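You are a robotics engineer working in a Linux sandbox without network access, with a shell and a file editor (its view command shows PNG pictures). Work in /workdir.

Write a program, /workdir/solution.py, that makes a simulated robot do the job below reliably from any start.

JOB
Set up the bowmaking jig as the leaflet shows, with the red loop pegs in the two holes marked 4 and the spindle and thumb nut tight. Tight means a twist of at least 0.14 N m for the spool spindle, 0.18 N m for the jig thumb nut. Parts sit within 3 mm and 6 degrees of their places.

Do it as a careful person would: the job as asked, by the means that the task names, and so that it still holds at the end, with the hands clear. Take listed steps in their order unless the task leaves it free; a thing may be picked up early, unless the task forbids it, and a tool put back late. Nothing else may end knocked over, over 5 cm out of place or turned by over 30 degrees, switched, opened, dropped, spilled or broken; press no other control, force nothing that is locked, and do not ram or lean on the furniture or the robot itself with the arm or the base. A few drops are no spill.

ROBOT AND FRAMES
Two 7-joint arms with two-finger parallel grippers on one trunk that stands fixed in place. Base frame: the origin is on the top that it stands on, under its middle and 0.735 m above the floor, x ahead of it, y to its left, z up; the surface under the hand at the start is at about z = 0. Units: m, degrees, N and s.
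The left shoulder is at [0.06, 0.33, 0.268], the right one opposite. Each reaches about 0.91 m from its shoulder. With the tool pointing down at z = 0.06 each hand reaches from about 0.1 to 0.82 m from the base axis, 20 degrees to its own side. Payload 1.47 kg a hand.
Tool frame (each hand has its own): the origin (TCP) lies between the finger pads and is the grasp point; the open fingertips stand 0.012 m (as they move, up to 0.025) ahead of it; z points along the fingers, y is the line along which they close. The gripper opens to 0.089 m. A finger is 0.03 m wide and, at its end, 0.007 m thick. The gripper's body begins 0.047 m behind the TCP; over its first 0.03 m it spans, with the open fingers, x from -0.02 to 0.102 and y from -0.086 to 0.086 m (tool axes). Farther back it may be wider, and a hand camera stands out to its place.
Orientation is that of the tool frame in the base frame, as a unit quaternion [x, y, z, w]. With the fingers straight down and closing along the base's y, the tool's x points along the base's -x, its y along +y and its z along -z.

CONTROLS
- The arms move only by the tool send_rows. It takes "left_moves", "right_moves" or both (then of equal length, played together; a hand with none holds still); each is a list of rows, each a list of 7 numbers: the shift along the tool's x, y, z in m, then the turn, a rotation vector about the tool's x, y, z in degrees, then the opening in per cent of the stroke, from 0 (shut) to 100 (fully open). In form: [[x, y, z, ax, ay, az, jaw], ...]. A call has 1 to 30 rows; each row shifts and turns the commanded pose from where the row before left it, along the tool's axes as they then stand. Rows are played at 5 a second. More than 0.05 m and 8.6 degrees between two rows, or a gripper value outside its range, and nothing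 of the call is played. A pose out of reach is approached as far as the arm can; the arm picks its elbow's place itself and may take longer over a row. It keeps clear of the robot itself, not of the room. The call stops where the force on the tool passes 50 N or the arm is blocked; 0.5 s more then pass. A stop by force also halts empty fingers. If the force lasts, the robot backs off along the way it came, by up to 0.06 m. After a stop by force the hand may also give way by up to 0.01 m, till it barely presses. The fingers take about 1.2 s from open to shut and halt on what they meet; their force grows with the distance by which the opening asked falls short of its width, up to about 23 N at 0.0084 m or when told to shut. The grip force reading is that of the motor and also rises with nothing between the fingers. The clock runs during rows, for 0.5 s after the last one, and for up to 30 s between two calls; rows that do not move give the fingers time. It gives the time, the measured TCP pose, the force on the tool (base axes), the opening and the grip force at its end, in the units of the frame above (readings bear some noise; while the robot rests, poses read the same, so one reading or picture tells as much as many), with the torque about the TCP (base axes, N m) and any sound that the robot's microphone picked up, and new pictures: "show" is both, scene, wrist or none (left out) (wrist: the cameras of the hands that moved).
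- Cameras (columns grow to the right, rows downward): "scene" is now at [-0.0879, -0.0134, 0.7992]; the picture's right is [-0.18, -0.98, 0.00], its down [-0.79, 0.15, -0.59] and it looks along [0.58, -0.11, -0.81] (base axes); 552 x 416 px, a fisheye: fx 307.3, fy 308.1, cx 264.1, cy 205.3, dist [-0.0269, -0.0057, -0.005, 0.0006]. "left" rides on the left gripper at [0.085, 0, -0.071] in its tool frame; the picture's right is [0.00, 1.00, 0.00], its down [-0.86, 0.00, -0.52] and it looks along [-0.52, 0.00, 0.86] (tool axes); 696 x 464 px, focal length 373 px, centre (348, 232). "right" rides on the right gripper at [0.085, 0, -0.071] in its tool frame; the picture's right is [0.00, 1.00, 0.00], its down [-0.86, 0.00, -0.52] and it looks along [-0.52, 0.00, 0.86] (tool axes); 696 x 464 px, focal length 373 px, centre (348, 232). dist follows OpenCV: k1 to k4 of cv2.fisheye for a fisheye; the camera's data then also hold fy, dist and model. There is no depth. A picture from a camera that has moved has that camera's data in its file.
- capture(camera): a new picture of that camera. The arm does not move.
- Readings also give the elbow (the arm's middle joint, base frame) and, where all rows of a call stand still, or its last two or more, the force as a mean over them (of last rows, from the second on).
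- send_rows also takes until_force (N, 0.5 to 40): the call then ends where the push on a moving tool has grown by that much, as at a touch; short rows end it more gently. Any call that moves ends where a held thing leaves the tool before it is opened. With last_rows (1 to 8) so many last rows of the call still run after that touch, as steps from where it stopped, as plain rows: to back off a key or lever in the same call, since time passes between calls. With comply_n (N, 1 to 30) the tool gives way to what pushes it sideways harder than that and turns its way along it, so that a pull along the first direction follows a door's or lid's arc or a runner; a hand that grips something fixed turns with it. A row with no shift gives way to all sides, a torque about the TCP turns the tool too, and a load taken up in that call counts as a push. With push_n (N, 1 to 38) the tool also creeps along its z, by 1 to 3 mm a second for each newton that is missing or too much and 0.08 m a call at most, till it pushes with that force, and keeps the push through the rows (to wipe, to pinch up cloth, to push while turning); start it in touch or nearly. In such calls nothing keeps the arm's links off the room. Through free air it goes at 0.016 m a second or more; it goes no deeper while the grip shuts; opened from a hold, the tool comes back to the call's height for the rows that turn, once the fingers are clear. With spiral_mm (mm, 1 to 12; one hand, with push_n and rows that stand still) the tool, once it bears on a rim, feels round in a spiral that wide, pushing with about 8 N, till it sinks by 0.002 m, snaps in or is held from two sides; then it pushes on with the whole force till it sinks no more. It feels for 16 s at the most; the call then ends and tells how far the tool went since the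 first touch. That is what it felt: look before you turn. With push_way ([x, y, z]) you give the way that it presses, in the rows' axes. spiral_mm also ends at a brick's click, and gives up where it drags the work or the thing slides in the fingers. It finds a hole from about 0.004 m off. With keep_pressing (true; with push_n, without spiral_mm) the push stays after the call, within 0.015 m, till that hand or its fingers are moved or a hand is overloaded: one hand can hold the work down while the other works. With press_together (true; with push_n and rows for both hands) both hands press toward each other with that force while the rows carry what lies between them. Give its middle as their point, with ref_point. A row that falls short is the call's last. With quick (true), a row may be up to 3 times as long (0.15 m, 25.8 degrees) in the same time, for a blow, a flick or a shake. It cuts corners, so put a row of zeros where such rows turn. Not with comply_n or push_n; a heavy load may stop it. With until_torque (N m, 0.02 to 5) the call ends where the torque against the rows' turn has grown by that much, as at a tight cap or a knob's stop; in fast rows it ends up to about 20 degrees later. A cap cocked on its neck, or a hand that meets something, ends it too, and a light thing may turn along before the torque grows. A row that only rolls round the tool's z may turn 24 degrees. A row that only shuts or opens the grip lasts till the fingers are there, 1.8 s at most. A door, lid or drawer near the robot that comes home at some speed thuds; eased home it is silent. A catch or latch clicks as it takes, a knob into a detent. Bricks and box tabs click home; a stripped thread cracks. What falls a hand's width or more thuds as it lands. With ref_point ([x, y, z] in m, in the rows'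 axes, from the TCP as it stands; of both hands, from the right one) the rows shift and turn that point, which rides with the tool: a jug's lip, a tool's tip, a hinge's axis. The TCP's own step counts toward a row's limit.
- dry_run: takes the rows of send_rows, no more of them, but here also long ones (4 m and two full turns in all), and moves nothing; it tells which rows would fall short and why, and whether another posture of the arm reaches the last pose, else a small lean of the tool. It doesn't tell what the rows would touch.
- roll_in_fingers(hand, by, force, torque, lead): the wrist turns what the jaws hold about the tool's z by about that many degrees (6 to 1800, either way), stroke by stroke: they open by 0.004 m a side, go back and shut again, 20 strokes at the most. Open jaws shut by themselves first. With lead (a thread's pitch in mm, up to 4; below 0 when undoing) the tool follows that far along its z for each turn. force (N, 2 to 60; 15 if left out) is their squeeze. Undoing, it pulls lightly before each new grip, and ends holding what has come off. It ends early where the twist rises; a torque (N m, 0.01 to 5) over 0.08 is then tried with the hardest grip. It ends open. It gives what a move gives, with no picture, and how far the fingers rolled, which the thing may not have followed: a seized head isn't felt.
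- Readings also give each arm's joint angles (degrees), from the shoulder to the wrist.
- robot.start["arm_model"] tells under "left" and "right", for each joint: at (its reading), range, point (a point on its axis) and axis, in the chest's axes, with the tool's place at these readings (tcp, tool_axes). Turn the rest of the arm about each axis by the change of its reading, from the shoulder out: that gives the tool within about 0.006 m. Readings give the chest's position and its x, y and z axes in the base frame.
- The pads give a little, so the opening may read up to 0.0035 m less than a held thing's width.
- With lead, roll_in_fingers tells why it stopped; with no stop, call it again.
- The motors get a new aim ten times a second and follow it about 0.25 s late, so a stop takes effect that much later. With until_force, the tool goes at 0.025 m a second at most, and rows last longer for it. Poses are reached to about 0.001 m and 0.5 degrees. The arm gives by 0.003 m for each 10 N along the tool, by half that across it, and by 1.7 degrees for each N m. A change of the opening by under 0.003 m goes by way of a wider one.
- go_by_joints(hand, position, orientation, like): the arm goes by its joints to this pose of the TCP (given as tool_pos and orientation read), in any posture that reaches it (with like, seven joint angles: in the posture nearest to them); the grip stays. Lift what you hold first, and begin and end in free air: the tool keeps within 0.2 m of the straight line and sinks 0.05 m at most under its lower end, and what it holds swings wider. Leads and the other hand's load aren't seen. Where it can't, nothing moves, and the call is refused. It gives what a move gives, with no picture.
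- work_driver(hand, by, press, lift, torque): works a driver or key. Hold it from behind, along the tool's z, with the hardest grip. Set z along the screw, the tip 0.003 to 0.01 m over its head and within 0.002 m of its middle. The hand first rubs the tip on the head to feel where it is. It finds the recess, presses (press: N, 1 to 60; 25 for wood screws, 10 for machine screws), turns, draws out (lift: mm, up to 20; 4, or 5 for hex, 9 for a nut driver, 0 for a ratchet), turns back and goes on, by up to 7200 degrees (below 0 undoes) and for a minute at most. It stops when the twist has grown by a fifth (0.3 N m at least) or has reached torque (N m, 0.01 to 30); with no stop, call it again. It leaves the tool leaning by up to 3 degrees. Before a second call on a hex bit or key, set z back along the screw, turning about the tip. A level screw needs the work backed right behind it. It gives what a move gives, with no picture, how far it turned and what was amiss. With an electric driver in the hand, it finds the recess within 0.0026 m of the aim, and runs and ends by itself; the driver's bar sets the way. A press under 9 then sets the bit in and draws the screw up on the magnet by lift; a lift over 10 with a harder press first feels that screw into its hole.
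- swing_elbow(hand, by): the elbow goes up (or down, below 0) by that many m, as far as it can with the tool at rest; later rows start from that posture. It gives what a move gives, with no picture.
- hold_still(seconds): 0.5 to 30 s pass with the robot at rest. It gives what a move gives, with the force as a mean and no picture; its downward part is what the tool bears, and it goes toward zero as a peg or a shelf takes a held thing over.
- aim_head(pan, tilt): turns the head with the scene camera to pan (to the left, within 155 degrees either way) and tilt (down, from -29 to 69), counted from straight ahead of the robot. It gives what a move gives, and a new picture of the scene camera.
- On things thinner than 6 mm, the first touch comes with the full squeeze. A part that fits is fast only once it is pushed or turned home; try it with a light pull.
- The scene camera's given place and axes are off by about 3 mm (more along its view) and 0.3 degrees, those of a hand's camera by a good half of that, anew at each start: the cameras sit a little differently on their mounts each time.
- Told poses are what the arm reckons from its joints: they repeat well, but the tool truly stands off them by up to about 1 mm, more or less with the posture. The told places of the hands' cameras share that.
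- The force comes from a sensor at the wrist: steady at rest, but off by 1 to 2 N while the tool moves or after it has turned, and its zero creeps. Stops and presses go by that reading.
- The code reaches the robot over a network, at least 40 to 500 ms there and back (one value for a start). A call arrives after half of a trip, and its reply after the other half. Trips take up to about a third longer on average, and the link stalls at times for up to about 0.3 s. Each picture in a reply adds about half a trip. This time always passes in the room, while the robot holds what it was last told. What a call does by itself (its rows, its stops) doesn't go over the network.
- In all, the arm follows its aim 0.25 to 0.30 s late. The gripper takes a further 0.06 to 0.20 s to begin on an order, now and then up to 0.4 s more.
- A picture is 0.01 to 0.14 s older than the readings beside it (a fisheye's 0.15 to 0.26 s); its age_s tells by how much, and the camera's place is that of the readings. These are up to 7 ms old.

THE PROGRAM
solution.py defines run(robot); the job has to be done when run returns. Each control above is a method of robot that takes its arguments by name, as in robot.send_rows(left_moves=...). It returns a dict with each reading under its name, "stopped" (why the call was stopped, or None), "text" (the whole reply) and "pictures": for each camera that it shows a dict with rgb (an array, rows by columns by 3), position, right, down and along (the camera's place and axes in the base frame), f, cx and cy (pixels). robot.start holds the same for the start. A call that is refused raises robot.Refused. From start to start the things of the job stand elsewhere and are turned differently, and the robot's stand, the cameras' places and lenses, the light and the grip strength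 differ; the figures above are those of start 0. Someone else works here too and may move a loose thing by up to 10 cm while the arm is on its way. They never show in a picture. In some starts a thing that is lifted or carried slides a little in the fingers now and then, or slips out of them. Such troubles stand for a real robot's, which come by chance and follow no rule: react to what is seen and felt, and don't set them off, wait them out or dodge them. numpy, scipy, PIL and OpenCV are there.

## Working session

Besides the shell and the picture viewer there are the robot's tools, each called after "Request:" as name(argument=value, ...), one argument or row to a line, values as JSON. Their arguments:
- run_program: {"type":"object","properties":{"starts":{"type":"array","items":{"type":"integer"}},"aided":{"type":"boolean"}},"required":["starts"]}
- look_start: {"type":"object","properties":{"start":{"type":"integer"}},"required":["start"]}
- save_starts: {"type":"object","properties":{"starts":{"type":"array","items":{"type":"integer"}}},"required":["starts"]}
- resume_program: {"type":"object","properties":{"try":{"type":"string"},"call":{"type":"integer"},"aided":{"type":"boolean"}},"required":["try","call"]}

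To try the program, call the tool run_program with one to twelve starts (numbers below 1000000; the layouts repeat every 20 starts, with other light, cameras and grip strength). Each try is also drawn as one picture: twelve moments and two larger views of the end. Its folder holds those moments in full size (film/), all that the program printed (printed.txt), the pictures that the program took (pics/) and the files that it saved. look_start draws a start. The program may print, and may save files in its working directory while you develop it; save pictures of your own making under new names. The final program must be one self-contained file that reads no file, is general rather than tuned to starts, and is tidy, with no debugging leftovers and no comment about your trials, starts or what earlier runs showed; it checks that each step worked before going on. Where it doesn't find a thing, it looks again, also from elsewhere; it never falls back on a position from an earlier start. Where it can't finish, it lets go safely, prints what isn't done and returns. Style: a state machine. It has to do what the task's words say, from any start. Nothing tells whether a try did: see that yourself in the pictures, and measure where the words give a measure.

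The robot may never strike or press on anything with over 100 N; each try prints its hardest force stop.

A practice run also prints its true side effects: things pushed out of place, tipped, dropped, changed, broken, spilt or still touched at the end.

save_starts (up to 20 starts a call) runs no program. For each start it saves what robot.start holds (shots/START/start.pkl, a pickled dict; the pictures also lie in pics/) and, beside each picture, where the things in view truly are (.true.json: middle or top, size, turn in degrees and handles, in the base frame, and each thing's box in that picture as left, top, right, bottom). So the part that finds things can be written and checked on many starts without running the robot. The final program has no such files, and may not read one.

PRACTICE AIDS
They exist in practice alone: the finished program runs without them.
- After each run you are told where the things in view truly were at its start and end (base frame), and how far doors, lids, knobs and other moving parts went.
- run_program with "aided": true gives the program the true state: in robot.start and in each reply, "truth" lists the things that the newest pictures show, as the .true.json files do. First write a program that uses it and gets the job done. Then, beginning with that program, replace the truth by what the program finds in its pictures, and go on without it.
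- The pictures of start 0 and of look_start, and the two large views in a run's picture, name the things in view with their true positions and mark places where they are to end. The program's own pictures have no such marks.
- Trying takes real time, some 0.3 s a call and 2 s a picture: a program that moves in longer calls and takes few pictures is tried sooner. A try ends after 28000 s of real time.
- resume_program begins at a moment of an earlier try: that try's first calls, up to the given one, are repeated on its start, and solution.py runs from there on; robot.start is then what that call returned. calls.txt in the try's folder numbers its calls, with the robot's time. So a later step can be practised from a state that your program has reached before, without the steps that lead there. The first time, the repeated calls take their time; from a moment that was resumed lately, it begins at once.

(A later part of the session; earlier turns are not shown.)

```bash
cd /workdir/dev; cat s3_vision.py
```

```text
# ---------------------------------------------------------------- pictures

TONES = np.array([[0.59, 0.31, -0.79], [0.83, -1.38, 0.55], [0.33, 0.34, 0.33]])  # from log RGB
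TONE_SOFTNESS = np.float32([0.1, 0.05, 0.4])
WOOD_RGB = (155.0, 130.0, 98.0)


def sample(image, pixels):
    rows = np.clip(pixels, -9, 9999).astype(np.float32).reshape(-1, pixels.shape[-2] if pixels.ndim > 2 else 1, 2)
    return cv2.remap(image, rows, None, cv2.INTER_LINEAR).reshape(pixels.shape[:-1] + image.shape[2:])


def crop(image, corner, shape):
    shift = np.float32([[1, 0, -corner[0]], [0, 1, -corner[1]]])
    return cv2.warpAffine(image, shift, tuple(map(int, shape[::-1])), flags=cv2.INTER_NEAREST)


class Picture:
    """One view of a hand's camera. `mount` corrects the camera's told place."""

    def __init__(self, data, mount, opening):
        self.rgb = cv2.GaussianBlur(data["rgb"].astype(np.float32), (0, 0), 0.7)
        self.told = frame(data["position"], np.column_stack([data["right"], data["down"], data["along"]]))
        self.mount = mount
        self.focal, self.centre = data["f"], np.array([data["cx"], data["cy"]]) - 0.5
        self.tones = self.leaflet = None
        self.likenesses = {}
        clear = np.ones(self.rgb.shape[:2], np.float32)
        for block in finger_blocks(opening):
            corners = to_outer(self.told @ np.linalg.inv(CAMERA), np.array(list(product(*block))))
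            cv2.fillConvexPoly(clear, cv2.convexHull(np.int32(self.project(corners))), 0)
        self.clear = cv2.erode(clear, np.ones((7, 7), np.uint8))

    @property
    def camera(self):
        return self.told @ self.mount

    @property
    def eye(self):
        return self.camera[:3, 3]

    def project(self, points):
        seen = to_inner(self.camera, points)
        return self.centre + self.focal * seen[..., :2] / np.maximum(seen[..., 2:], 1e-3)

    def on_level(self, pixels, z):
        """The points at height z that these pixels show."""
        rays = np.insert((pixels - self.centre) / self.focal, 2, 1.0, axis=-1) @ self.camera[:3, :3].T
        return self.eye + rays * (z - self.eye[2]) / np.minimum(rays[..., 2:], -1e-3)

    def shows(self, points):
        return sample(self.clear, self.project(points)) > 0.99

    def lightness(self, points):
        return np.log(sample(self.rgb[..., 0], self.project(points)) + 12)

    def balance(self, board):
        """Measure the colours against the board's wood, and mask out the leaflet with its drawn parts."""
        tones = np.log(self.rgb + 6) @ TONES.T
        bare = grid(BOARD_AREA, 0.01, BOARD_TOP - JIG_TOP)
        bare = to_outer(board, bare[~within(bare, LEAFLET_AREA, 0.01) & ~within(bare, JIG_AREA, 0.01)])
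        bare = bare[self.shows(bare)]
        wood = np.median(sample(tones, self.project(bare)), axis=0) if len(bare) > 30 else TONES @ np.log(WOOD_RGB)
        self.tones = np.float32(tones - wood)
        pixels = np.dstack(np.meshgrid(*map(np.arange, self.clear.shape[::-1])))
        eye, ground = to_inner(board, self.eye), to_inner(board, self.on_level(pixels, BOARD_TOP))
        eye_gap, ground_gap = (p[..., 2] + JIG_TOP - leaflet_height(p) for p in (eye, ground))
        share = eye_gap / np.maximum(eye_gap - ground_gap, 1e-6)
        self.leaflet = (share < 1) & within(eye + share[..., None] * (ground - eye), LEAFLET_AREA, -0.005)

    def likeness(self, part):
        """For each pixel, how well it has the part's colour, from 0 to 1."""
        if part not in self.likenesses:
            low, high = np.float32(part.colour).T
            margins = np.minimum(self.tones - low, high - self.tones) / TONE_SOFTNESS
            self.likenesses[part] = np.clip(0.5 + margins, 0, 1).prod(2) * self.clear * ~self.leaflet
        return self.likenesses[part]


def leaflet_height(points):
    return BOARD_TOP + LEAFLET_SLOPE * (points[..., 0] - LEAFLET_AREA[0])


# ---------------------------------------------------------------- fitting outlines to edges


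def nearest_edges(picture, points, tangents, reach):
    """For outline points: how many pixels off an edge lies, how clear it is (NaN if hidden), and pixels per m."""
    pixels = picture.project(points)
    along = unit(picture.project(points + 1e-4 * tangents) - pixels)
    normals = np.column_stack([along[:, 1], -along[:, 0]])
    offsets = np.arange(-int(4 * reach) - 2, int(4 * reach) + 3) / 2
    lines = pixels[:, None] + normals[:, None] * offsets[:, None]
    colours = sample(picture.rgb, lines) + 12
    change = np.gradient(colours, 0.5, axis=1)
    shading = (change * unit(colours)).sum(2, keepdims=True) * unit(colours)
    strength = np.linalg.norm(shading + 3 * (change - shading), axis=2)
    level = ndimage.uniform_filter1d(colours.mean(2), 9, axis=1)
    peaks = (strength >= np.roll(strength, 1, 1)) & (strength > np.roll(strength, -1, 1))
    peaks[:, [0, -1]] = False
    merit = peaks * strength / (strength + 0.15 * level) * np.exp(-0.5 * (offsets / reach) ** 2)
    best, row = np.clip(merit.argmax(1), 1, len(offsets) - 2), np.arange(len(points))
    before, here, after = (strength[row, best + k] for k in (-1, 0, 1))
    misses = offsets[best] + 0.25 * np.clip((after - before) / np.maximum(2 * here - before - after, 1e-6), -1, 1)
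    clarity = np.where(sample(picture.clear, lines).min(1) > 0.99, merit[row, best], np.nan)
    seen = to_inner(picture.camera, points)
    slopes = np.column_stack([normals, -(normals * seen[:, :2]).sum(1) / seen[:, 2]]) * picture.focal / seen[:, 2:]
    return misses, clarity, slopes @ picture.camera[:3, :3].T


def fit_outline(pictures, pose, outline, spread, reach, mount_spread=np.zeros(6)):
    """Move `pose` till its outline lies on the pictures' edges; returns it and how well it does, from 0 to 1.

    `spread` is how far it may be off along and about its own axes, `reach` how many pixels to search.
    With `mount_spread`, the pictures' common camera mount is corrected as well.
    """
    spreads = np.concatenate([spread, mount_spread])
    state, start, mount = np.zeros(12), pose, pictures[0].mount
    for width in [*np.geomspace(reach, 1.0, 10), 1.0, 1.0, 1.0]:
        measured = []
        for picture in pictures:
            points, tangents = outline(pose, picture.eye)
            misses, clarity, slopes = nearest_edges(picture, points, tangents, width)
            of_pose = np.array([slopes, np.radians(np.cross(points - pose[:3, 3], slopes))]) @ start[:3, :3]
            of_mount = np.array([slopes, np.radians(np.cross(points - picture.eye, slopes))]) @ picture.camera[:3, :3]
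            measured.append((misses, clarity, np.hstack([*of_pose, *-of_mount]) * spreads))
        misses, clarity, slopes = map(np.concatenate, zip(*measured))
        if np.isfinite(clarity).sum() < 12:
            return start, 0.0
        step = np.zeros(12)
        for _ in range(4):
            weights = np.nan_to_num(clarity) / (width * (1 + (2 * (misses - slopes @ step) / width) ** 2)) ** 2
            step = np.linalg.solve(slopes.T * weights @ slopes + np.eye(12), slopes.T * weights @ misses - state)
        state += step
        pose = start @ from_step((state * spreads)[:6])
        if mount_spread.any():
            for picture in pictures:
                picture.mount = mount @ from_step((state * spreads)[6:])
    return pose, float(np.nanmean(clarity))


# ---------------------------------------------------------------- seeing the jig


def dark_spots(picture):
    """Places at the height of the jig's top that look like its holes."""
    points = picture.on_level(picture.centre, JIG_TOP) + grid((-0.36, 0.36, -0.36, 0.36), 0.0015)
    light = picture.lightness(points)
    ring = cv2.circle(np.zeros((13, 13), np.uint8), (6, 6), 5, 1)
    depth = ndimage.percentile_filter(light, 25, footprint=ring) - cv2.GaussianBlur(light, (0, 0), 1.3)
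    depth = cv2.GaussianBlur(depth * picture.shows(points), (0, 0), 0.8)
    return points[(depth > 0.3) & (depth == ndimage.maximum_filter(depth, 7))]


def holes_matched(jig, spots, tolerance):
    """How many of the jig's holes fall on these spots."""
    gaps = np.linalg.norm(to_outer(jig, JIG_HOLES * [1, 1, 0])[:, None] - spots, axis=2).min(1)
    return np.sum(np.maximum(0, 1 - (gaps / tolerance) ** 2))


def find_jig(pictures):
    """The jig's frame from its pattern of holes and the side on which its numerals stand, or None."""
    def matches(picture):
        spots = dark_spots(picture)
        for (a, b), apart in product(combinations(spots, 2), (4 * INCH, 6 * INCH)):
            if abs(np.linalg.norm(b - a) - apart) < 0.004:
                jig = frame((a + b) / 2, turn(UP * (heading(b - a) - 90)))
                yield holes_matched(jig, spots, 0.005), picture, jig

    def lettering(pose):
        points = to_outer(pose, grid(NUMERALS_AREA, 0.001))
        light = view.lightness(points)
        steps = np.abs(light[:, 2:] - light[:, :-2])[view.shows(points)[:, 1:-1]]
        return np.minimum(steps, 0.3).mean() if steps.size else 0.0

    count, view, found = max((m for p in pictures for m in matches(p)), key=lambda m: m[0], default=(0, None, None))
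    return max((found, found @ from_step([0, 0, 0, 0, 0, 180])), key=lettering) if count > 4.7 else None


def fit_jig(pictures, jig, covered, spread, reach, mount_spread=np.zeros(6)):
    """Fit the rims of the jig's holes, but for those at the spots `covered`."""
    rims = [circle([x, y, 0.0], radius) for x, y, radius in JIG_HOLES if (x, y) not in covered]
    points, tangents = map(np.vstack, zip(*rims))
    return fit_outline(pictures, jig, lambda pose, eye: (to_outer(pose, points), tangents @ pose[:3, :3].T),
                       spread, reach, mount_spread)


def jig_offset(picture, jig):
    """How far beside its expected place the picture shows the jig's holes."""
    spots, shifts = dark_spots(picture), grid((-0.012, 0.0121, -0.012, 0.0121), 0.001).reshape(-1, 3)
    return max(shifts, key=lambda shift: holes_matched(shifted(jig, shift), spots, 0.004)) if len(spots) else 0 * UP


def fit_jig_and_mount(pictures, jig, covered):
    """Fit the jig to views from all round, and correct their camera's mount; the worst view gives the clarity."""
    offsets = np.array([jig_offset(picture, jig) for picture in pictures])
    error = np.mean([(offsets.mean(0) - offset) @ p.camera[:3, :3] for offset, p in zip(offsets, pictures)], axis=0)
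    for picture in pictures:
        picture.mount = picture.mount @ frame(error)
    jig, _ = fit_jig(pictures, shifted(jig, offsets.mean(0)), covered, [0.003, 0.003, 0.0005, 0.1, 0.1, 1.5], 5,
                     np.array([0.002, 0.002, 0.003, 0.2, 0.2, 0.2]))
    return jig, min(fit_jig([picture], jig, covered, np.zeros(6), 1.0)[1] for picture in pictures)


# ---------------------------------------------------------------- seeing parts

FREE_SPREAD = (0.004, 0.004, 0.004, 10, 10, 0)


def buried(part, pose):
    """How much of the foot end of an upright dowel or peg is hidden in a hole."""
    hidden = part.sunk + 0.002
    return hidden if part.sunk and tilt(pose) < 15 and pose[2, 3] < HOLDER_TOP - 0.002 else 0.0


def pierced(part, points, rays):
    """Whether lines through these points, in the part's frame, pass through the part."""
    hit = np.zeros(len(points), bool)
    closest = -(points[:, :2] * rays[:, :2]).sum(1) / ((rays[:, :2] ** 2).sum(1) + 1e-12)
    for low, high, radius in part.barrels:
        ends = (np.array([[low], [high]]) - points[:, 2]) / (rays[:, 2] + 1e-12)
        way = np.clip(closest, ends.min(0), ends.max(0))
        hit |= np.linalg.norm(points[:, :2] + way[:, None] * rays[:, :2], axis=1) < radius
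    return hit


def part_outline(part, pose, eye, hidden):
    """Points and tangents of the part's silhouette and, for a ring, of the face that it shows."""
    eye, pieces = to_inner(pose, eye), []
    for low, high, radius in part.barrels:
        aside = np.degrees(np.arccos(min(1.0, radius / (np.hypot(*eye[:2]) + 1e-9))))
        heights = np.arange(low + 0.001, high, 0.002)[:, None] * UP
        pieces += [(heights + radius * direction(heading(eye) + side * aside), 0 * heights + UP) for side in (1, -1)]
        pieces += [circle(UP * z, radius) for z in (low, high)]
    points, tangents = map(np.vstack, zip(*pieces))
    rays = unit(points - eye)
    across = 0.00015 * unit(np.cross(tangents, rays))
    shown = (pierced(part, points + across, rays) != pierced(part, points - across, rays)) & (points[:, 2] >= hidden)
    face = []
    if part.bore and not 0 < eye[2] < part.length:
        z = part.length * (eye[2] > 0)
        face = [circle(UP * z, part.radius), circle(UP * z, part.bore, 0.001)]
        shown &= points[:, 2] != z
    points, tangents = map(np.vstack, zip((points[shown], tangents[shown]), *face))
    return to_outer(pose, points), tangents @ pose[:3, :3].T


def silhouette(part, pose, picture):
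    """The top left pixel of a window round the part, and in it masks of its colour and of its surroundings."""
    rims = [np.clip(picture.project(rim), -300, 1000) for rim in part.rims(pose, buried(part, pose))[:part.coloured]]
    corner = np.int32(np.vstack(rims).min(0)) - 8
    mask = np.zeros(np.int32(np.vstack(rims).max(0) - corner + 9)[::-1], np.uint8)
    for rim in rims:
        cv2.fillConvexPoly(mask, cv2.convexHull(np.int32((rim - corner) * 16)), 1, shift=4)
    away = cv2.distanceTransform(1 - mask, cv2.DIST_L2, 3)
    return corner, np.float32(cv2.erode(mask, np.ones((3, 3)))), np.float32((away > 1.5) & (away < 7))


def colour_match(part, pose, pictures):
    """How much more the part's colour shows inside its silhouette than round it, in the pictures that show it."""
    scores = []
    for picture in pictures:
        corner, inside, around = silhouette(part, pose, picture)
        clear, like = (crop(image, corner, inside.shape) for image in (picture.clear, picture.likeness(part)))
        if (inside * clear).sum() > 0.6 * inside.sum() + 5:
            scores.append(np.average(like, weights=inside * clear) - np.average(like, weights=around * clear + 1e-9))
    return max(0.0, np.mean(scores)) if scores else 0.0


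def fit_part(part, pose, pictures, spread, reach=0.003):
    """Fit the part's outline, turning it about its middle; returns its pose and how clear its edges are."""
    to_foot, hidden = frame(-UP * part.length / 2), buried(part, pose)
    scale = max(picture.focal / np.linalg.norm(picture.eye - part.middle(pose)) for picture in pictures)
    middle, clarity = fit_outline(pictures, frame(part.middle(pose), pose[:3, :3]),
                                  lambda at, eye: part_outline(part, at @ to_foot, eye, hidden),
                                  spread, np.clip(reach * scale, 3, 12))
    return middle @ to_foot, clarity


def best_fit(part, poses, pictures, spread, reach=0.003):
    """Fit the part from each of these poses; returns the result that edges and colour bear out best."""
    fits = [fit_part(part, pose, pictures, spread, reach) for pose in poses]
    return max(((pose, clarity * colour_match(part, pose, pictures) ** 0.5) for pose, clarity in fits),
               key=lambda fit: fit[1])


def resting_attitudes(part):
    """Rotations in which the part may rest, upright first, each with the height of its middle."""
    yield np.eye(3), (HOLDER_TOP - part.sunk if part.sunk else BOARD_TOP) + part.length / 2
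    for yaw in range(0, 180 if part.reversible else 360, 30 if part.bore else 10):
        rotation = turn(UP * yaw) @ turn([0, part.lying, 0])
        yield rotation, BOARD_TOP - part.lowest(part.placed(np.zeros(3), rotation))


def best_shift(part, pose, picture, reach):
    """Slide the part at its height to where its silhouette best covers its colour; returns the score and the pose."""
    corner, inside, around = silhouette(part, pose, picture)
    scene = crop(picture.likeness(part), corner - reach, np.add(inside.shape, 2 * reach))
    scores = cv2.matchTemplate(scene, inside / (inside.sum() + 1) - around / (around.sum() + 1), cv2.TM_CCORR)
    _, score, _, shift = cv2.minMaxLoc(scores)
    middle = part.middle(pose)
    return score, part.placed(picture.on_level(picture.project(middle) + shift - reach, middle[2]), pose[:3, :3])


def guesses(part, picture, region):
    """Rough poses of the part at the patches of its colour in one picture."""
    scale = picture.focal / np.linalg.norm(picture.on_level(picture.centre, BOARD_TOP) - picture.eye)
    like, size = picture.likeness(part), max(2.0, part.radius * scale)
    patches = cv2.GaussianBlur(like, (0, 0), size / 2) - 0.8 * cv2.blur(like, (int(6 * size),) * 2)
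    reach = int(max(size, part.length * scale / 2))
    peaks = np.argwhere((patches > 0.12) & (patches == ndimage.maximum_filter(patches, reach)))
    pixels = [peak[::-1] for peak in sorted(peaks, key=lambda peak: -patches[tuple(peak)])]
    for pixel in [pixel for pixel in pixels if region(picture.on_level(pixel, HOLDER_TOP + part.length / 3))
                  or region(picture.on_level(pixel, BOARD_TOP))][:10]:
        poses = [part.placed(picture.on_level(pixel, z), rotation) for rotation, z in resting_attitudes(part)]
        upright, *lying = [best_shift(part, pose, picture, reach) for pose in poses]
        for _, pose in (upright, max(lying, key=lambda shift: shift[0])):
            score, pose = best_shift(part, pose, picture, 10)
            if score > 0.2:
                yield pose


def agree_on_height(part, pose, picture, pictures):
    """Move a guess along its line of sight to where the other pictures show the part too."""
    middle = part.middle(pose)
    lifts = np.arange(-0.012, 0.036, 0.003) if sum(p.shows(middle) for p in pictures) > 1 else [0.0]
    poses = [part.placed(picture.on_level(picture.project(middle), middle[2] + z), pose[:3, :3]) for z in lifts]
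    scores = [colour_match(part, pose, pictures) - 2 * abs(z) for pose, z in zip(poses, lifts)]
    return max(scores), poses[np.argmax(scores)]


def refine(part, pose, pictures):
    """Settle a guess: try it tilted or slid along its axis too, and level it if it nearly stands or lies flat."""
    if part.bore:
        starts = [part.placed(part.middle(pose), turn(35 * direction(yaw))) for yaw in range(0, 360, 60)]
    else:
        pose, _ = fit_part(part, pose, pictures, FREE_SPREAD)
        starts = [pose @ frame(UP * slide) for slide in (-0.018, -0.009, 0.009, 0.018) if not buried(part, pose)]
    pose, quality = best_fit(part, [pose, *starts], pictures, FREE_SPREAD)
    if part.reversible and tilt(pose) > 90:
        pose = part.reversed(pose)
    for rest in (0.0, part.lying):
        if abs(tilt(pose) - rest) < 7:
            level = part.placed(part.middle(pose), turn(UP * heading(pose[:3, 2])) @ turn([0, rest, 0]))
            level, fit = best_fit(part, [level], pictures, [0.002, 0.002, 0.002, 2 if rest else 0, 0, 0])
            if fit > 0.85 * quality:
                return level, fit
    return pose, quality


def explained(part, pose, others, pictures):
    """Whether all that the pictures show at this pose is already accounted for by the other poses."""
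    for picture in pictures:
        corner, inside, _ = silhouette(part, pose, picture)
        rest = seen = inside * crop(picture.likeness(part), corner, inside.shape)
        for other in others:
            start, covered, _ = silhouette(part, other, picture)
            rest = rest * (1 - crop(cv2.dilate(covered, np.ones((5, 5))), corner - start, inside.shape))
        if rest.sum() > 0.5 * max(seen.sum(), 0.5 * inside.sum()):
            return False
    return bool(others)


def find_parts(part, pictures, region, possible, count, hints):
    """Up to `count` possible poses in which the pictures show such a part, as (pose, quality), the best first."""
    rough = [agree_on_height(part, pose, picture, pictures)
             for picture in pictures for pose in guesses(part, picture, region)]
    rough += [(colour_match(part, pose, pictures), pose) for pose in hints]
    rough = [pose for score, pose in sorted(rough, key=lambda r: -r[0]) if score > 0.15 and possible(pose)]
    fits = [best_fit(part, [pose], pictures, FREE_SPREAD) for pose in rough[:4 + 4 * count]]
    found = []
    for pose, _ in sorted(fits, key=lambda fit: -fit[1]):
        others = [other for other, _ in found]
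        if len(found) < count and not explained(part, pose, others, pictures):
            pose, quality = refine(part, pose, pictures)
            if possible(pose) and not explained(part, pose, others, pictures):
                found.append((pose, quality))
    return sorted(found, key=lambda fit: -fit[1])
```

```bash
cd /workdir/dev; cat s4_arm.py
```

```text
# ---------------------------------------------------------------- free space

TABLE_AREA = (-0.3, 0.9, -0.95, 0.8)
CELL = 0.001
WALL_HEIGHT = 0.6
BODY_HEIGHT = 0.2  # above this, the robot is left to keep clear of itself
ARM_BASES = np.array([[0.06, 0.33, BODY_HEIGHT], [0.06, -0.33, BODY_HEIGHT]])
ARM_BASE_RADIUS = 0.066
TRUNK_AREA = (-0.3, 0.06, -0.04, 0.04)
CLAMP_AREA = (0.0, 0.1, -0.03, 0.03)  # at the trunk's foot


def cells(points):
    return np.int32((points[..., :2] - [TABLE_AREA[0], TABLE_AREA[2]]) / CELL + 0.5)


def slab(pose, area, top):
    """The corners of an area of a frame, at a height in the base frame."""
    return to_outer(pose, np.array(list(product(area[:2], area[2:], [top - pose[2, 3]]))))


class Relief:
    """The height of whatever stands at each spot of the table."""

    def __init__(self, blocks, margin, floor=0.0):
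        heights = np.zeros(cells(np.array(TABLE_AREA[1::2])), np.float32)
        for block in sorted(blocks, key=lambda block: block[:, 2].max()):
            cv2.fillConvexPoly(heights, cv2.convexHull(cells(block)[:, ::-1].copy()), float(block[:, 2].max()))
        self.heights = np.maximum(floor, cv2.dilate(heights, np.ones((2 * round(margin / CELL) + 1,) * 2, np.uint8)))

    def at(self, points):
        index = np.clip(cells(points), 0, np.array(self.heights.shape) - 1)
        return self.heights[index[..., 0], index[..., 1]]

    def gap(self, pose, points):
        """How far these points of a frame stay above everything."""
        points = to_outer(pose, points)
        return (points[:, 2] - self.at(points)).min()

    def level_room(self, z):
        """For each cell, how far the ground stays at this height all round."""
        return CELL * cv2.distanceTransform(np.uint8(abs(self.heights - z) < 0.004), cv2.DIST_L2, 3)


class Bench:
    """What is known of the table: the board, the jig, the holders and the parts."""

    def __init__(self, jig):
        self.board = self.jig = jig
        self.loose = {step.part: [] for step in STEPS}
        self.done = []
        _, back, right, left = BOARD_AREA
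        self.body = [slab(np.eye(4), TRUNK_AREA, BODY_HEIGHT), *(circle(at, ARM_BASE_RADIUS)[0] for at in ARM_BASES)]
        self.room = [slab(jig, BOARD_AREA, BOARD_TOP), slab(jig, PIN_AREA, PIN_TOP), slab(np.eye(4), CLAMP_AREA, 0.03),
                     slab(jig, (-1, 1, -1, right - 0.07), 0.08), slab(jig, (-1, 1, left + 0.07, 1), 0.08),  # stock
                     slab(jig, (back, 1, -1, 1), WALL_HEIGHT), slab(jig, (-1, 1, left + 0.22, 1), WALL_HEIGHT)]
        for x, y in chain(*HOLDER_HOLES.values()):
            self.room.append(slab(jig, np.add(HOLDER_AREA, (x, x, y, y)), HOLDER_TOP))
        for x in np.arange(*LEAFLET_AREA[:2], 0.002):
            berth = min(0.02, x + 0.003 - LEAFLET_AREA[0])
            self.room.append(slab(jig, (x, *LEAFLET_AREA[1:]), leaflet_height(np.array([x])) + berth))

    def relief(self, margin, parts=True, without=None):
        """The heights of all things but the loose part at the pose `without`."""
        blocks = [*self.room, slab(self.jig, JIG_AREA, JIG_TOP)]
        things = [(step.part, step.pose(self.jig)) for step in self.done]
        things += [(part, pose) for part, poses in self.loose.items() for pose in poses if pose is not without]
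        blocks += [rim for part, pose in things if parts for rim in part.rims(pose)]
        return Relief(blocks, margin, Relief(self.body, 0.0).heights)

    def pending(self, part):
        return [step for step in STEPS if step.part is part and step not in self.done]

    def search(self, part, pictures, expected=None):
        """Note and return where the pictures show parts of this kind that are not yet done with.

        With `expected`, only the surroundings of that pose are searched, and what is seen takes its place.
        """
        fixed, pending = self.relief(0.0, parts=False), self.pending(part)
        seats = [part.middle(step.pose(self.jig)) for step in self.done if step.part is part]

        def region(point):
            return (fixed.at(point) < min(JIG_TOP + 0.001, point[2] + 0.002) and point[0] > 0
                    and all(np.linalg.norm(point - seat) > 0.011 for seat in seats)
                    and (expected is None or np.linalg.norm((point - expected[:3, 3])[:2]) < 0.18))

        def possible(pose):
            depth = -fixed.gap(pose, np.linspace(0, part.length, 13)[:, None] * UP)
            return region(part.middle(pose)) and depth < 0.008 + part.sunk * (tilt(pose) < 15)

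        def rested(pose):
            lift = fixed.at(part.middle(pose)) - part.lowest(pose)
            level = tilt(pose) < 1 or abs(tilt(pose) - part.lying) < 3
            return shifted(pose, UP * lift) if level and abs(lift) < 0.003 else pose

        self.forget(part, expected)
        hints = self.loose[part] + [step.pose(self.jig, step.seat + step.thread / 2) for step in pending]
        hints += [frame(to_outer(self.board, np.array([x, y, HOLDER_TOP - JIG_TOP - part.sunk])))
                  for x, y in HOLDER_HOLES.get(part, ())]
        hints += [] if expected is None else [expected]
        found = [(rested(pose), quality)
                 for pose, quality in find_parts(part, pictures, region, possible, len(pending) + 1, hints)]
        sure, seen = ([pose for pose, quality in found if quality > least][:len(pending)] for least in (0.4, 0.25))
        self.note(part, sure + self.loose[part] + seen)
        return seen

    def note(self, part, poses):
        """Take these as the places of such parts, the likeliest first."""
        self.loose[part] = [pose for index, pose in enumerate(poses)
                            if all(np.linalg.norm(part.middle(pose) - part.middle(other)) > 0.014
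                                   for other in poses[:index])][:len(self.pending(part))]

    def forget(self, part, pose):
        self.loose[part] = [other for other in self.loose[part] if other is not pose]

    def free_spots(self):
        """Places on the board with room all round."""
        spots = grid(BOARD_AREA, 0.02, BOARD_TOP - JIG_TOP)
        spots = to_outer(self.board, spots[within(spots, BOARD_AREA, -0.055) & ~within(spots, PIN_AREA, 0.045)])
        return spots[self.relief(0.06).at(spots) < PIN_TOP + 0.001]


# ---------------------------------------------------------------- the arms

FLIGHT_HEIGHT = 0.22  # clears the dowels even where a move by joints sags
LEFT_ELBOW_LIMIT = 0.44  # keeps the left arm off the wall beside the table
JOINT_MARGINS = np.array([15, 25, 0, 2, 30, 10, 20])


class Trouble(Exception):
    """Something did not go as planned."""


class NoWay(Trouble):
    """The arm cannot get to where it should go."""


class Arm:
    """One arm with its gripper and camera."""

    def __init__(self, robot, side):
        self.robot, self.side, self.sign = robot, side, 1 if side == "left" else -1
        self.reply = robot.start
        model = robot.start["arm_model"][side]
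        self.pivots = np.array(model["point"]) + robot.start["chest position"]
        self.axes = unit(np.array(model["axis"]))
        self.model_angles, self.model_pose = np.array(model["at"]), self.pose
        self.limits = np.array(model["range"]).T + [JOINT_MARGINS, -JOINT_MARGINS]
        self.opening = STROKE  # as last ordered
        self.mount = np.eye(4)  # the correction of the camera's told place
        self.jig = None  # the jig's frame by this arm's own reckoning
        self.load = self.held = None  # the part in the fingers and its pose in the tool frame
        self.grip_width = 0.0  # its width between the pads

    def read(self, name):
        return np.array(self.reply[f"{self.side}_{name}"], float)

    @property
    def pose(self):
        return frame(self.read("tool_pos"), Rotation.from_quat(self.read("orientation")).as_matrix())

    @property
    def width(self):
        return float(self.read("gripper_width"))

    def polar(self, pose):
        """A tool pose as bearing and distance from the shoulder, height, and twist against the bearing."""
        away = pose[:3, 3] - self.pivots[0]
        return np.array([heading(away), np.hypot(*away[:2]), pose[2, 3], wrap(tool_yaw(pose) - heading(away))])

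    def effort(self, pose):
        """How awkward a tool pose is for this arm: far out, close in, twisted or crowded by the robot itself."""
        _, reach, _, twist = self.polar(pose)
        bulges = to_outer(pose, np.array([CAMERA[:3, 3], WRIST]))
        room = np.linalg.norm(bulges[:, None, :2] - [*ARM_BASES[:, :2], (0.0, 0.0)], axis=2)
        return 40 * abs(reach - 0.4) + (twist / 70) ** 2 + 120 * np.maximum(0, 0.22 - room).sum()

    def posture(self, goal):
        """Joint angles that reach the goal with the elbow up, clear of the wall and the trunk, or None."""
        def motions(free):
            turns = turn(self.axes * (np.insert(free, 2, 0.0) - self.model_angles)[:, None])
            chain = [np.eye(4)]
            for pivot, rotation in zip(self.pivots, turns):
                chain.append(chain[-1] @ frame(pivot - rotation @ pivot, rotation))
            return chain

        def miss(free):
            return step_between(goal, motions(free)[-1] @ self.model_pose) * [300, 300, 300, 1, 1, 1]

        wrist = to_outer(goal, WRIST)
        if wrist[0] < TRUNK_AREA[1] + 0.02 and self.sign * wrist[1] < 0:
            return None
        bearing, _, _, twist = self.polar(goal)
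        limits = np.delete(self.limits, 2, axis=1)
        guess = np.clip([-self.sign * bearing, -10, 130, 0, 65, self.sign * twist], *limits)
        solved = optimize.least_squares(miss, guess, bounds=limits, x_scale=30, max_nfev=25, gtol=1e-3)
        elbow = to_outer(motions(solved.x)[3], self.pivots[3])
        return np.insert(solved.x, 2, 0.0) if solved.cost < 0.02 and elbow[1] < LEFT_ELBOW_LIMIT else None

    def can_reach(self, *poses):
        return all(self.posture(pose) is not None for pose in poses)

    def rows(self, path, stride, degrees=8.0):
        rows, last = [], self.pose
        for goal in path:
            step = step_between(last, goal)
            count = int(max(np.linalg.norm(step[:3]) / stride, np.linalg.norm(step[3:]) / degrees)) + 1
            poses = [last @ from_step(step * i / count) for i in range(count + 1)]
            rows += [step_between(a, b).tolist() for a, b in zip(poses, poses[1:])]
            last = goal
        return [[*row, 100 * self.opening / STROKE] for row in rows]

    def send(self, rows, **options):
        """Play rows; tells whether they ended at a touch that was asked for."""
        for first in range(0, len(rows), 30):
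            self.reply = self.robot.send_rows(**{f"{self.side}_moves": rows[first:first + 30]}, **options)
            stopped = self.reply["stopped"]
            if self.load and (self.width < self.grip_width - 0.005 or "left the tool" in (stopped or "")):
                self.load = self.held = None
                raise Trouble("the part slipped out of the fingers")
            if stopped and "as was asked" not in stopped:
                raise Trouble(stopped)
            if stopped:
                return True
        return False

    def move(self, *path, stride=0.04, **options):
        touched = self.send(self.rows([*path, path[-1]], stride), **options)
        if not touched and distance(self.pose, path[-1]) > 0.005:
            raise Trouble(f"the {self.side} arm fell short")
        return touched

    def rise(self, z=FLIGHT_HEIGHT, stride=0.04):
        """Go straight up to this height, or as far as the arm can."""
        if self.pose[2, 3] < z - 0.005:
            self.send(self.rows([at_least(self.pose, z)], stride))

    def feel_to(self, goal, stride=0.004, force=4.0):
        """Go straight and slowly; tells whether something was touched on the way."""
        return self.move(goal, stride=stride, until_force=force)

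    def ease_down(self, depth, stride):
        """Go down by this much, or till something bears the load, and give way to what guides it sideways."""
        self.send(self.rows([shifted(self.pose, -UP * depth)], stride), until_force=5, comply_n=1)

    def settle(self, goal):
        """Work off the small error with which a move ends."""
        for _ in range(4):
            error = step_between(self.pose, goal)
            if np.linalg.norm(error[:3]) < 0.0003:
                return
            self.move(self.pose @ from_step(0.6 * error))

    def set_opening(self, opening):
        opening = float(np.clip(opening, 0.0, STROKE))
        if opening != self.opening:
            self.opening = opening
            self.send(self.rows([self.pose], 1.0))

    def let_go(self):
        self.load = self.held = None
        self.set_opening(self.width + 0.012)

    def release(self):
        """Lower what is held till it rests, let go and draw the hand up."""
        if self.load:
            self.feel_to(shifted(self.pose, -UP * self.pose[2, 3]), stride=0.003)
        self.let_go()
        self.rise(stride=0.02)

    def roll(self, degrees, torque):
        """Screw on what is between the fingers; returns how far they rolled and why they stopped, if they did."""
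        self.reply = self.robot.roll_in_fingers(hand=self.side, by=degrees, lead=THREAD_PITCH_MM, torque=torque)
        self.opening = self.width
        reason = self.reply["text"].partition("stopped:")[2].partition("\n")[0]
        return float(self.reply.get("fingers rolled", 0.0)), reason

    def objection(self, *path):
        """Why the robot would not get along this path, or None."""
        text = self.robot.dry_run(**{f"{self.side}_moves": self.rows(path, 2.0, 170.0)})["text"]
        return text if "fall short" in text else None

    def route(self, goal, height, turning=(0.0, 1.0)):
        """Poses from above here to above the goal, curving round the shoulder without winding up the wrist.

        The tool turns between the two shares of the way that `turning` gives.
        """
        start, goal = at_least(self.pose, height), at_least(goal, height)
        a, b = self.polar(start), self.polar(goal)
        wrist = self.sign * self.read("joint angles")[6]
        a[3] = wrist + wrap(a[3] - wrist)
        degrees = max(abs(b[3] - a[3] + b[0] - a[0]), angle_between(start[:3, 2], goal[:3, 2]))
        path = []
        for share in np.linspace(0, 1, int(max(distance(start, goal) / 0.022, degrees / 7 / np.ptp(turning))) + 2):
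            turned = np.interp(share, turning, (0, 1))
            bearing, reach, z, twist = a + (b - a) * [share, share, share, turned]
            fingers = start[:3, 2] + turned * (goal[:3, 2] - start[:3, 2])
            position = self.pivots[0] * [1, 1, 0] + reach * direction(bearing) + z * UP
            path.append(frame(position, swing(-UP, fingers) @ tool_rotation(bearing + twist)))
        return path

    def way(self, goal, relief, onward):
        """A route to the goal, as low as clears everything, that the arm can follow there and on to `onward`."""
        points, reason = hand_points(round(self.width, 3)), "no way across is clear"
        if self.load:
            points = np.vstack([points, *self.load.rims(self.held)])
        for turning in ((0.0, 1.0), (0.5, 1.0), (0.0, 0.5)):
            paths = (self.route(goal, height, turning) for height in np.arange(0.05, 0.35, 0.01))
            if path := next((p for p in paths if all(relief.gap(pose, points) > 0.012 for pose in p)), None):
                if not (reason := self.objection(*path[:-1:len(path) // 12 + 1], path[-1], goal, *onward)):
                    return path
        raise NoWay(reason)

    def travel(self, goal, relief, *onward):
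        """Go up, across and down to the goal, and back off from anything that is touched on the way."""
        path = self.way(goal, relief, onward)
        if distance(self.pose, path[0]) > 0.001:
            self.move(path[0])
        if self.move(*path[1:], until_force=6):
            reached = np.argmin([distance(self.pose, pose) for pose in path])
            self.move(path[max(0, reached - 1)])
            self.rise()
            raise Trouble("something is in the way across")
        if distance(path[-1], goal) > 0.001 and self.feel_to(goal, stride=0.01):
            raise Trouble("something is in the way down")

    def carry(self, goal, relief, *onward):
        """Travel with the load. It stays low, so as not to fall far, unless the robot itself bars all low ways."""
        try:
            self.travel(goal, relief, *onward)
        except NoWay:
            with suppress(NoWay):
                self.fly(goal, FLIGHT_HEIGHT + self.load.grip)
            self.travel(goal, relief, *onward)

    def fly(self, goal, height=FLIGHT_HEIGHT):
        """Go to above the goal by the joints, at this height at least; this also brings the elbow back up."""
        self.rise(height)
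        path = self.route(goal, height)
        halfway = path[len(path) // 2]
        far = abs(self.polar(goal)[0] - self.polar(self.pose)[0]) > 70 and self.can_reach(halfway)
        for pose in (halfway, path[-1]) if far else path[-1:]:
            angles = self.posture(pose)
            if angles is None:
                raise NoWay(f"the {self.side} arm has no posture for this pose")
            try:
                self.reply = self.robot.go_by_joints(hand=self.side, position=pose[:3, 3].tolist(),
                                                     orientation=Rotation.from_matrix(pose[:3, :3]).as_quat().tolist(),
                                                     like=angles.tolist())
            except self.robot.Refused as refusal:
                raise NoWay(refusal) from None
            if self.reply["stopped"]:
                raise Trouble(self.reply["stopped"])

    def park(self):
        goal = frame([0.42, 0.37, 0.32], tool_rotation(0)) if self.side == "left" else \
            frame([0.2, -0.68, 0.32], tool_rotation(-70))
        if distance(self.pose, goal) > 0.01:
            self.fly(goal)

    def look(self, board=None):
        """A picture taken at rest; with the board's frame, its colours are measured too."""
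        self.reply = self.robot.hold_still(seconds=0.5)
        picture = Picture(self.robot.capture(camera=self.side)["pictures"][self.side], self.mount, self.width)
        if board is not None:
            picture.balance(board)
        return picture
```

```bash
cd /workdir/dev; sed -n 1,330p s5_task.py
```

```text
# ---------------------------------------------------------------- planning

FINGER_ROOM = 0.014  # how much wider than a part the fingers open round it
LEAST_ROOM = 0.005  # the same in a cramped place
ASIDES = (0.0, 0.006, -0.006, 0.011, -0.011)  # how far off the pads' middle a part may be gripped
OVERHANGS = (0.013, 0.01, 0.007, 0.004, 0.0025, 0.001)  # how far the fingertips may reach past the grip point
STEEPEST_LEAN = 65  # of the tool against a part that it holds upright
LEAN_AT_SEAT = 50  # with more, the camera does not see the jig's holes


@dataclass
class Grasp:
    """The poses of a part and of the tool that grips it."""

    pose: np.ndarray
    tool: np.ndarray
    width: float  # of the part between the pads
    room: float = FINGER_ROOM
    regular: bool = False  # whether it is gripped where it must be to go to its seat

    @property
    def held(self):
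        return np.linalg.inv(self.tool) @ self.pose


@dataclass
class Plan:
    """How a part is to be moved: to its seat, or first to a place from which it can be gripped better."""

    arm: Arm
    grasp: Grasp
    target: np.ndarray  # of the part, where it goes
    rotation: np.ndarray  # of the tool there
    to_seat: bool


@dataclass
class Push:
    """How the shut fingers are to push a part out of a place where it cannot be gripped."""

    arm: Arm
    start: np.ndarray  # of the tool
    shift: np.ndarray


def lean_of(held):
    return np.degrees(np.arctan2(held[0, 2], -held[2, 2]))


def tool_for(held, rotation, target):
    """The tool pose, turned about as `rotation`, that gives a held part the foot and the axis of `target`."""
    rotation = swing(rotation @ held[:3, 2], target[:3, 2]) @ rotation
    return frame(target[:3, 3] - rotation @ held[:3, 3], rotation)


def blocked(relief, tool, point):
    """Whether something stands between the camera and the point."""
    way = to_outer(tool, CAMERA[:3, 3]) - point
    return relief.gap(frame(point), np.arange(0.02, np.linalg.norm(way), 0.003)[:, None] * unit(way)) < 0


def viewpoints(arm, bench, point, away, unlike=None):
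    """Tool poses from which the camera sees the point from this far away, the best first.

    Views across the corners of the jig are best: in them, things that stand in a row do not hide each other.
    With `unlike`, the view should be about square to that picture's.
    """
    tight, roomy, views = bench.relief(0.002), bench.relief(0.012), []
    for yaw, (lean, cost) in product(range(0, 360, 15), ((0, 0), (-15, 3), (15, 8))):
        rotation = tool_rotation(heading(bench.jig[:3, 0]) + yaw, lean)
        camera = frame(np.zeros(3), rotation) @ CAMERA
        pose = frame(point - away * camera[:3, 2] - camera[:3, 3], rotation)
        if roomy.gap(pose, hand_points(STROKE)) > 0.02:
            cost += arm.effort(pose) + 10 * abs(direction(2 * yaw)[0]) + 20 * blocked(tight, pose, point)
            if unlike is not None:
                cost += 40 * direction(tool_yaw(pose) - heading(unlike.eye - point))[0] ** 2
            views.append((cost, pose))
    return (pose for _, pose in sorted(views, key=lambda view: view[0])
            if arm.can_reach(pose, at_least(pose, FLIGHT_HEIGHT)))


def attitudes(part, pose, endwise):
    """Ways to turn the tool so that its pads meet the part's sides or ends, as (cost, part pose, tool rotation)."""
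    for end in (pose, part.reversed(pose))[:1 + (part.reversible and tilt(pose) > 60)]:
        axis, upright = end[:3, 2], tilt(end) < 4
        for yaw, lean in product(range(0, 360, 15), range(-165, 166, 15) if tilt(end) > 60 else range(-45, 46, 15)):
            rotation = tool_rotation(yaw + (0 if upright else heading(axis)), lean)
            rotation = swing(rotation[:, 1], axis) @ rotation if endwise else swing(UP, axis) @ rotation
            if rotation[2, 2] < -0.499 and abs(rotation[2, 1]) < 0.22 and (yaw % 180 == 90 or not endwise):
                yield abs(lean) / 3 + 40 * abs(rotation[2, 1]) + angle_between(rotation[:, 2], -UP) / 10, end, rotation


def open_hand(width, room=FINGER_ROOM):
    return hand_points(round(width, 4), round(min(STROKE, width + room), 4))


class Planner:
    """Chooses the arm, the grasp and the way of placing for one part."""

    def __init__(self, bench, step, pose, shunned):
        self.step, self.part, self.pose, self.shunned = step, step.part, pose, shunned
        self.bare, self.tight, self.roomy = (bench.relief(margin, without=pose) for margin in (0.0, 0.002, 0.007))
        self.spots = bench.free_spots()

    def fits(self, grasp):
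        """Whether the hand is clear of other things, and meets the part with nothing but its pads."""
        relief, hand = self.tight if grasp.room == FINGER_ROOM else self.bare, open_hand(grasp.width, grasp.room)
        if relief.gap(grasp.tool, hand[::19]) < 0.001 or relief.gap(grasp.tool, hand) < 0.001:
            return False
        x, y, z = to_outer(grasp.held, self.part.skin).T
        by_fingers = (abs(x) < 0.018) & (z < fingertip(grasp.width) + 0.003)
        return z.min() > 0.005 - PALM and np.all(abs(y[by_fingers]) < grasp.width / 2 + 0.0008)

    def grasps(self, height, width, endwise=False):
        """For each attitude and place on the pads, the best grasp round this height on the part, with its cost."""
        regular = (height, width) == (self.part.grip, self.part.width)
        deepest = self.part.grip - 0.0019 if regular else min(width / 2, self.part.radius) - 0.0009
        depths = sorted((3 * OVERHANGS[0] / overhang + 25 * (room < FINGER_ROOM), room, overhang)
                        for room, overhang in product((FINGER_ROOM, LEAST_ROOM), OVERHANGS) if overhang < deepest)
        for (cost, end, rotation), aside in product(attitudes(self.part, self.pose, endwise), ASIDES):
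            for extra, room, overhang in depths:
                tcp = to_outer(end, UP * height) - rotation @ [aside, 0, fingertip(width) - overhang]
                if self.fits(grasp := Grasp(end, frame(tcp, rotation), width, room, regular)):
                    cramped = self.roomy.gap(grasp.tool, open_hand(width)) < 0.001
                    yield cost + extra + 800 * abs(aside) + 6 * cramped, grasp
                    break

    @cached_property
    def regular_grasps(self):
        return list(self.grasps(self.part.grip, self.part.width))

    @cached_property
    def other_grasps(self):
        """A fallen rod can be taken into the open by any of its barrels, or by its two ends."""
        part = self.part
        holds = [(height, 2 * radius) for low, high, radius in part.barrels if radius > 0.0035
                 for height in np.linspace(low + 0.004, high - 0.004, int((high - low) / 0.015) + 2)]
        holds += [(part.length / 2, part.length, True)] * (part.length + LEAST_ROOM < STROKE)
        return [(cost + 500 * abs(hold[0] - part.length / 2), grasp)
                for hold in holds if not part.bore for cost, grasp in self.grasps(*hold)]

    def usable(self, arm, tool):
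        tried = any(arm is other and alike(tool, bad, 0.02, degrees) for other, bad, degrees in self.shunned)
        return not tried and arm.can_reach(tool, shifted(tool, 0.07 * UP))

    def can_stand_up(self, arm, pose):
        """Whether the arm could take a lying rod from its top end, slanted enough to hold it upright afterwards."""
        rotation = tool_rotation(heading(-pose[:3, 2]), self.part.lying - 45)
        tool = frame(to_outer(pose, UP * self.part.grip) - 0.036 * rotation[:, 2], rotation)
        return self.roomy.gap(tool, open_hand(self.part.width)) > 0 and self.usable(arm, tool)

    def cheapest(self, arm, grasp, options):
        """Of (cost, target, tool rotation), the cheapest that the arm can manage and go on from, or None."""
        tools = [(cost, target, tool_for(grasp.held, rotation, target)) for cost, target, rotation in options]
        tools = [(cost + arm.effort(tool), target, tool) for cost, target, tool in tools]
        for cost, target, tool in sorted(tools, key=lambda option: option[0]):
            if self.tight.gap(tool, open_hand(grasp.width)) > 0.0005 and self.usable(arm, tool):
                if self.part.bore or tilt(target) < STEEPEST_LEAN or self.can_stand_up(arm, target):
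                    return cost, target, tool[:3, :3]
        return None

    def at_seat(self, arm, grasp):
        """The camera should look across the jig, so as to see its holes, and past what already stands there."""
        seat, entry, options = self.step.pose(arm.jig), self.step.pose(arm.jig, self.step.entry + 0.002), []
        for yaw in range(-180, 180, 15):
            rotation = tool_rotation(heading(arm.jig[:3, 0]) + yaw, lean_of(grasp.held))
            hidden = blocked(self.tight, tool_for(grasp.held, rotation, entry), entry[:3, 3])
            options.append((8 * abs(direction(yaw)[1]) + 20 * hidden, seat, rotation))
        return self.cheapest(arm, grasp, options)

    def on_board(self, arm, grasp, lean):
        """At a free spot, with the tool leaning this much."""
        def remoteness(spot):
            return 10 * np.linalg.norm(spot - self.pose[:3, 3]) + 30 * abs(arm.polar(frame(spot))[1] - 0.42)

        part, options = self.part, []
        for spot, yaw in product(sorted(self.spots, key=remoteness)[:90:6], range(0, 360, 30)):
            rotation = tool_rotation(yaw, lean)
            pose = part.placed(spot, rotation @ grasp.held[:3, :3])
            options.append((remoteness(spot), shifted(pose, UP * (BOARD_TOP - part.lowest(pose))), rotation))
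        return self.cheapest(arm, grasp, options)

    def ways_down(self, grasp):
        """The tool's leans, with their costs, that leave a ring flat on the board, or a rod standing or lying."""
        part, lean = self.part, lean_of(grasp.held)
        if abs(grasp.held[1, 2]) > 0.9:
            return [(260, 0.0)]
        if part.bore:
            return [(60 + 50 * (abs(lean) > STEEPEST_LEAN), lean - np.clip(lean, -45, 45))]
        lying = (260, lean - np.copysign(part.lying, lean))
        return [lying] if abs(lean) > STEEPEST_LEAN else [(300 if part.sunk else 60, lean), lying]

    def options(self, arms, grasps):
        """What may be tried, as (cost, arm, grasp, the tool's lean on the board or None for the seat)."""
        for cost, grasp in grasps:
            lean = abs(lean_of(grasp.held))
            square = lean < 1 and tilt(grasp.pose) < 4 and abs(grasp.held[0, 3]) < 0.001
            to_seat = grasp.regular and (square or (self.part.sunk > 0 and lean < LEAN_AT_SEAT))
            for arm, (extra, way) in product(arms, [(0, None)] * bool(to_seat) + self.ways_down(grasp)):
                yield cost + extra + arm.effort(grasp.tool), arm, grasp, way

    def best_of(self, arms, grasps):
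        plans, tried = [], set()
        for cost, arm, grasp, way in sorted(self.options(arms, grasps), key=lambda option: option[0]):
            if len(plans) > 5 or any(cost > total for total, _ in plans):
                break
            kind = (arm, way and round(way), *grasp.held[:3, 2:].round(3).flat)
            if kind not in tried and self.usable(arm, grasp.tool):
                tried.add(kind)
                if placing := self.at_seat(arm, grasp) if way is None else self.on_board(arm, grasp, way):
                    plans.append((cost + placing[0], Plan(arm, grasp, *placing[1:], to_seat=way is None)))
        return min(plans, key=lambda plan: plan[0], default=(0, None))[1]

    def plan(self, arms):
        return self.best_of(arms, self.regular_grasps) or self.best_of(arms, self.other_grasps)

    def pushes(self):
        """Straight and slanting pushes on a rod's ends or a ring's rim, as (room gained, tool pose, shift)."""
        skin, floor, tip = to_outer(self.pose, self.part.skin), self.part.lowest(self.pose), fingertip(0.0)
        room = np.minimum(0.04, self.bare.level_room(floor))
        for way in range(0, 360, 30 if self.part.bore else 180):
            ahead = direction(heading(self.pose[:3, 2]) + way)
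            depths = skin @ ahead
            rear = skin[depths < depths.min() + 0.0015].mean(0)
            for side, aside, slant, stroke in product((90, -90), (0, 0.007, -0.007, 0.013, -0.013), (0, 30, -30),
                                                      (0.03, 0.06, 0.09)):
                rotation, shift = tool_rotation(heading(ahead) + side), stroke * direction(heading(ahead) + slant)
                tool = frame(rear - 0.016 * ahead - rotation @ [aside, 0, tip - 0.003], rotation)
                tool = at_least(tool, floor + tip + 0.002)
                sweep = (shifted(tool, share * shift) for share in np.linspace(0, 1, 10))
                if all(self.tight.gap(pose, hand_points(0.0)) > 0.001 for pose in sweep):
                    body = rear + np.linspace(shift, (np.ptp(depths) + shift @ ahead) * ahead, 9) - 0.008 * ahead
                    yield room[tuple(cells(body).T)].mean() - 0.2 * abs(aside) - 0.02 * stroke, tool, shift

    def push(self, arms):
        options = [(arm.effort(tool) - 2000 * room, Push(arm, tool, shift))
                   for (room, tool, shift), arm in product(self.pushes(), arms)]
        return next((push for _, push in sorted(options, key=lambda option: option[0])
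                     if self.usable(push.arm, push.start) and push.arm.can_reach(shifted(push.start, push.shift))), None)


def next_aim(misses, rotation):
    """Where, against its seen place, a hole most likely is after these misses. Sight is least sure along the view."""
    offsets = grid((-0.004, 0.0041, -0.004, 0.0041), 0.0002)
    along = direction(tool_yaw(frame(UP, rotation)))
    odds = (1 + (offsets @ along / 0.0016) ** 2 + (offsets @ np.cross(UP, along) / 0.001) ** 2) ** -2.5
    for miss in misses:
        odds *= 1 - 0.95 * np.exp(-(np.linalg.norm(offsets - miss, axis=2) / 0.0009) ** 4)
    return offsets.reshape(-1, 3)[ndimage.gaussian_filter(odds, 2).argmax()]


# ---------------------------------------------------------------- the job

SURVEY_SPOTS = ((0.56, 0.27), (0.45, 0.29), (0.28, 0.27), (0.36, 0.08))  # for the left hand; mirrored for the right
PROBE_OFFSET = 0.01  # how far beside its hole a part first touches down
TRIES_PER_MEASUREMENT = 4
MOST_MISSES = 24  # with one grip
MOST_GRASPS = 30  # that are tried for a way there, with one arm
MOST_SETBACKS = 12  # in one step


class State(Enum):
    SURVEY = auto()
    CALIBRATE = auto()
    TAKE_STOCK = auto()
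    CHOOSE = auto()
    LOCATE = auto()
    APPROACH = auto()
    PICK = auto()
    SET_DOWN = auto()
    NUDGE = auto()
    MEASURE = auto()
    INSERT = auto()
    SCREW = auto()
    TIGHTEN = auto()
    CHECK = auto()
    INSPECT = auto()
    RECOVER = auto()
    FINISH = auto()
    END = auto()


class Job:
    """The state machine. Each state has a method of its name, which returns the next state."""

    def __init__(self, robot):
        self.robot = robot
        self.arms = [Arm(robot, "right"), Arm(robot, "left")]
        self.arm = self.arms[0]  # the one at work; the other is parked
        self.bench = self.plan = None
        self.overview = []  # (arm, picture) of the last survey
        self.rough_jig = None  # the jig as the last survey showed it
        self.sighting, self.close_ups = None, []  # the pose of the part at hand, and the pictures that gave it
        self.misses = []  # where it was tried in vain, against the seen place of its hole
        self.heading_for, self.shunned = None, []  # the tool pose aimed at, and those that gave trouble in this step
        self.setbacks = self.surveys = 0

    @property
    def step(self):
        return next((step for step in STEPS if step not in self.bench.done), None)

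    def run(self):
        state = State.SURVEY
        while state is not State.END:
            try:
                state = getattr(self, state.name.lower())()
            except (Trouble, self.robot.Refused) as trouble:
                print(f"{state.name}: {trouble}")
                state = self.setback(State.RECOVER)

    def setback(self, state):
        self.setbacks += 1
        return state if self.setbacks <= MOST_SETBACKS else State.FINISH

    def shun(self, degrees):
        """For the rest of this step, avoid the pose that the tool was heading for, and those so near to it."""
        if self.heading_for is not None:
            self.shunned.append((self.arm, self.heading_for, degrees))
        self.heading_for = None

    def use(self, arm):
        for other in self.arms:
            if other is not arm:
                other.park()
        self.arm = arm

    # -- looking

    def view(self, point, away, unlike=None):
        """Look at a point with the empty hand; with `unlike`, go round it from where that picture was taken."""
```

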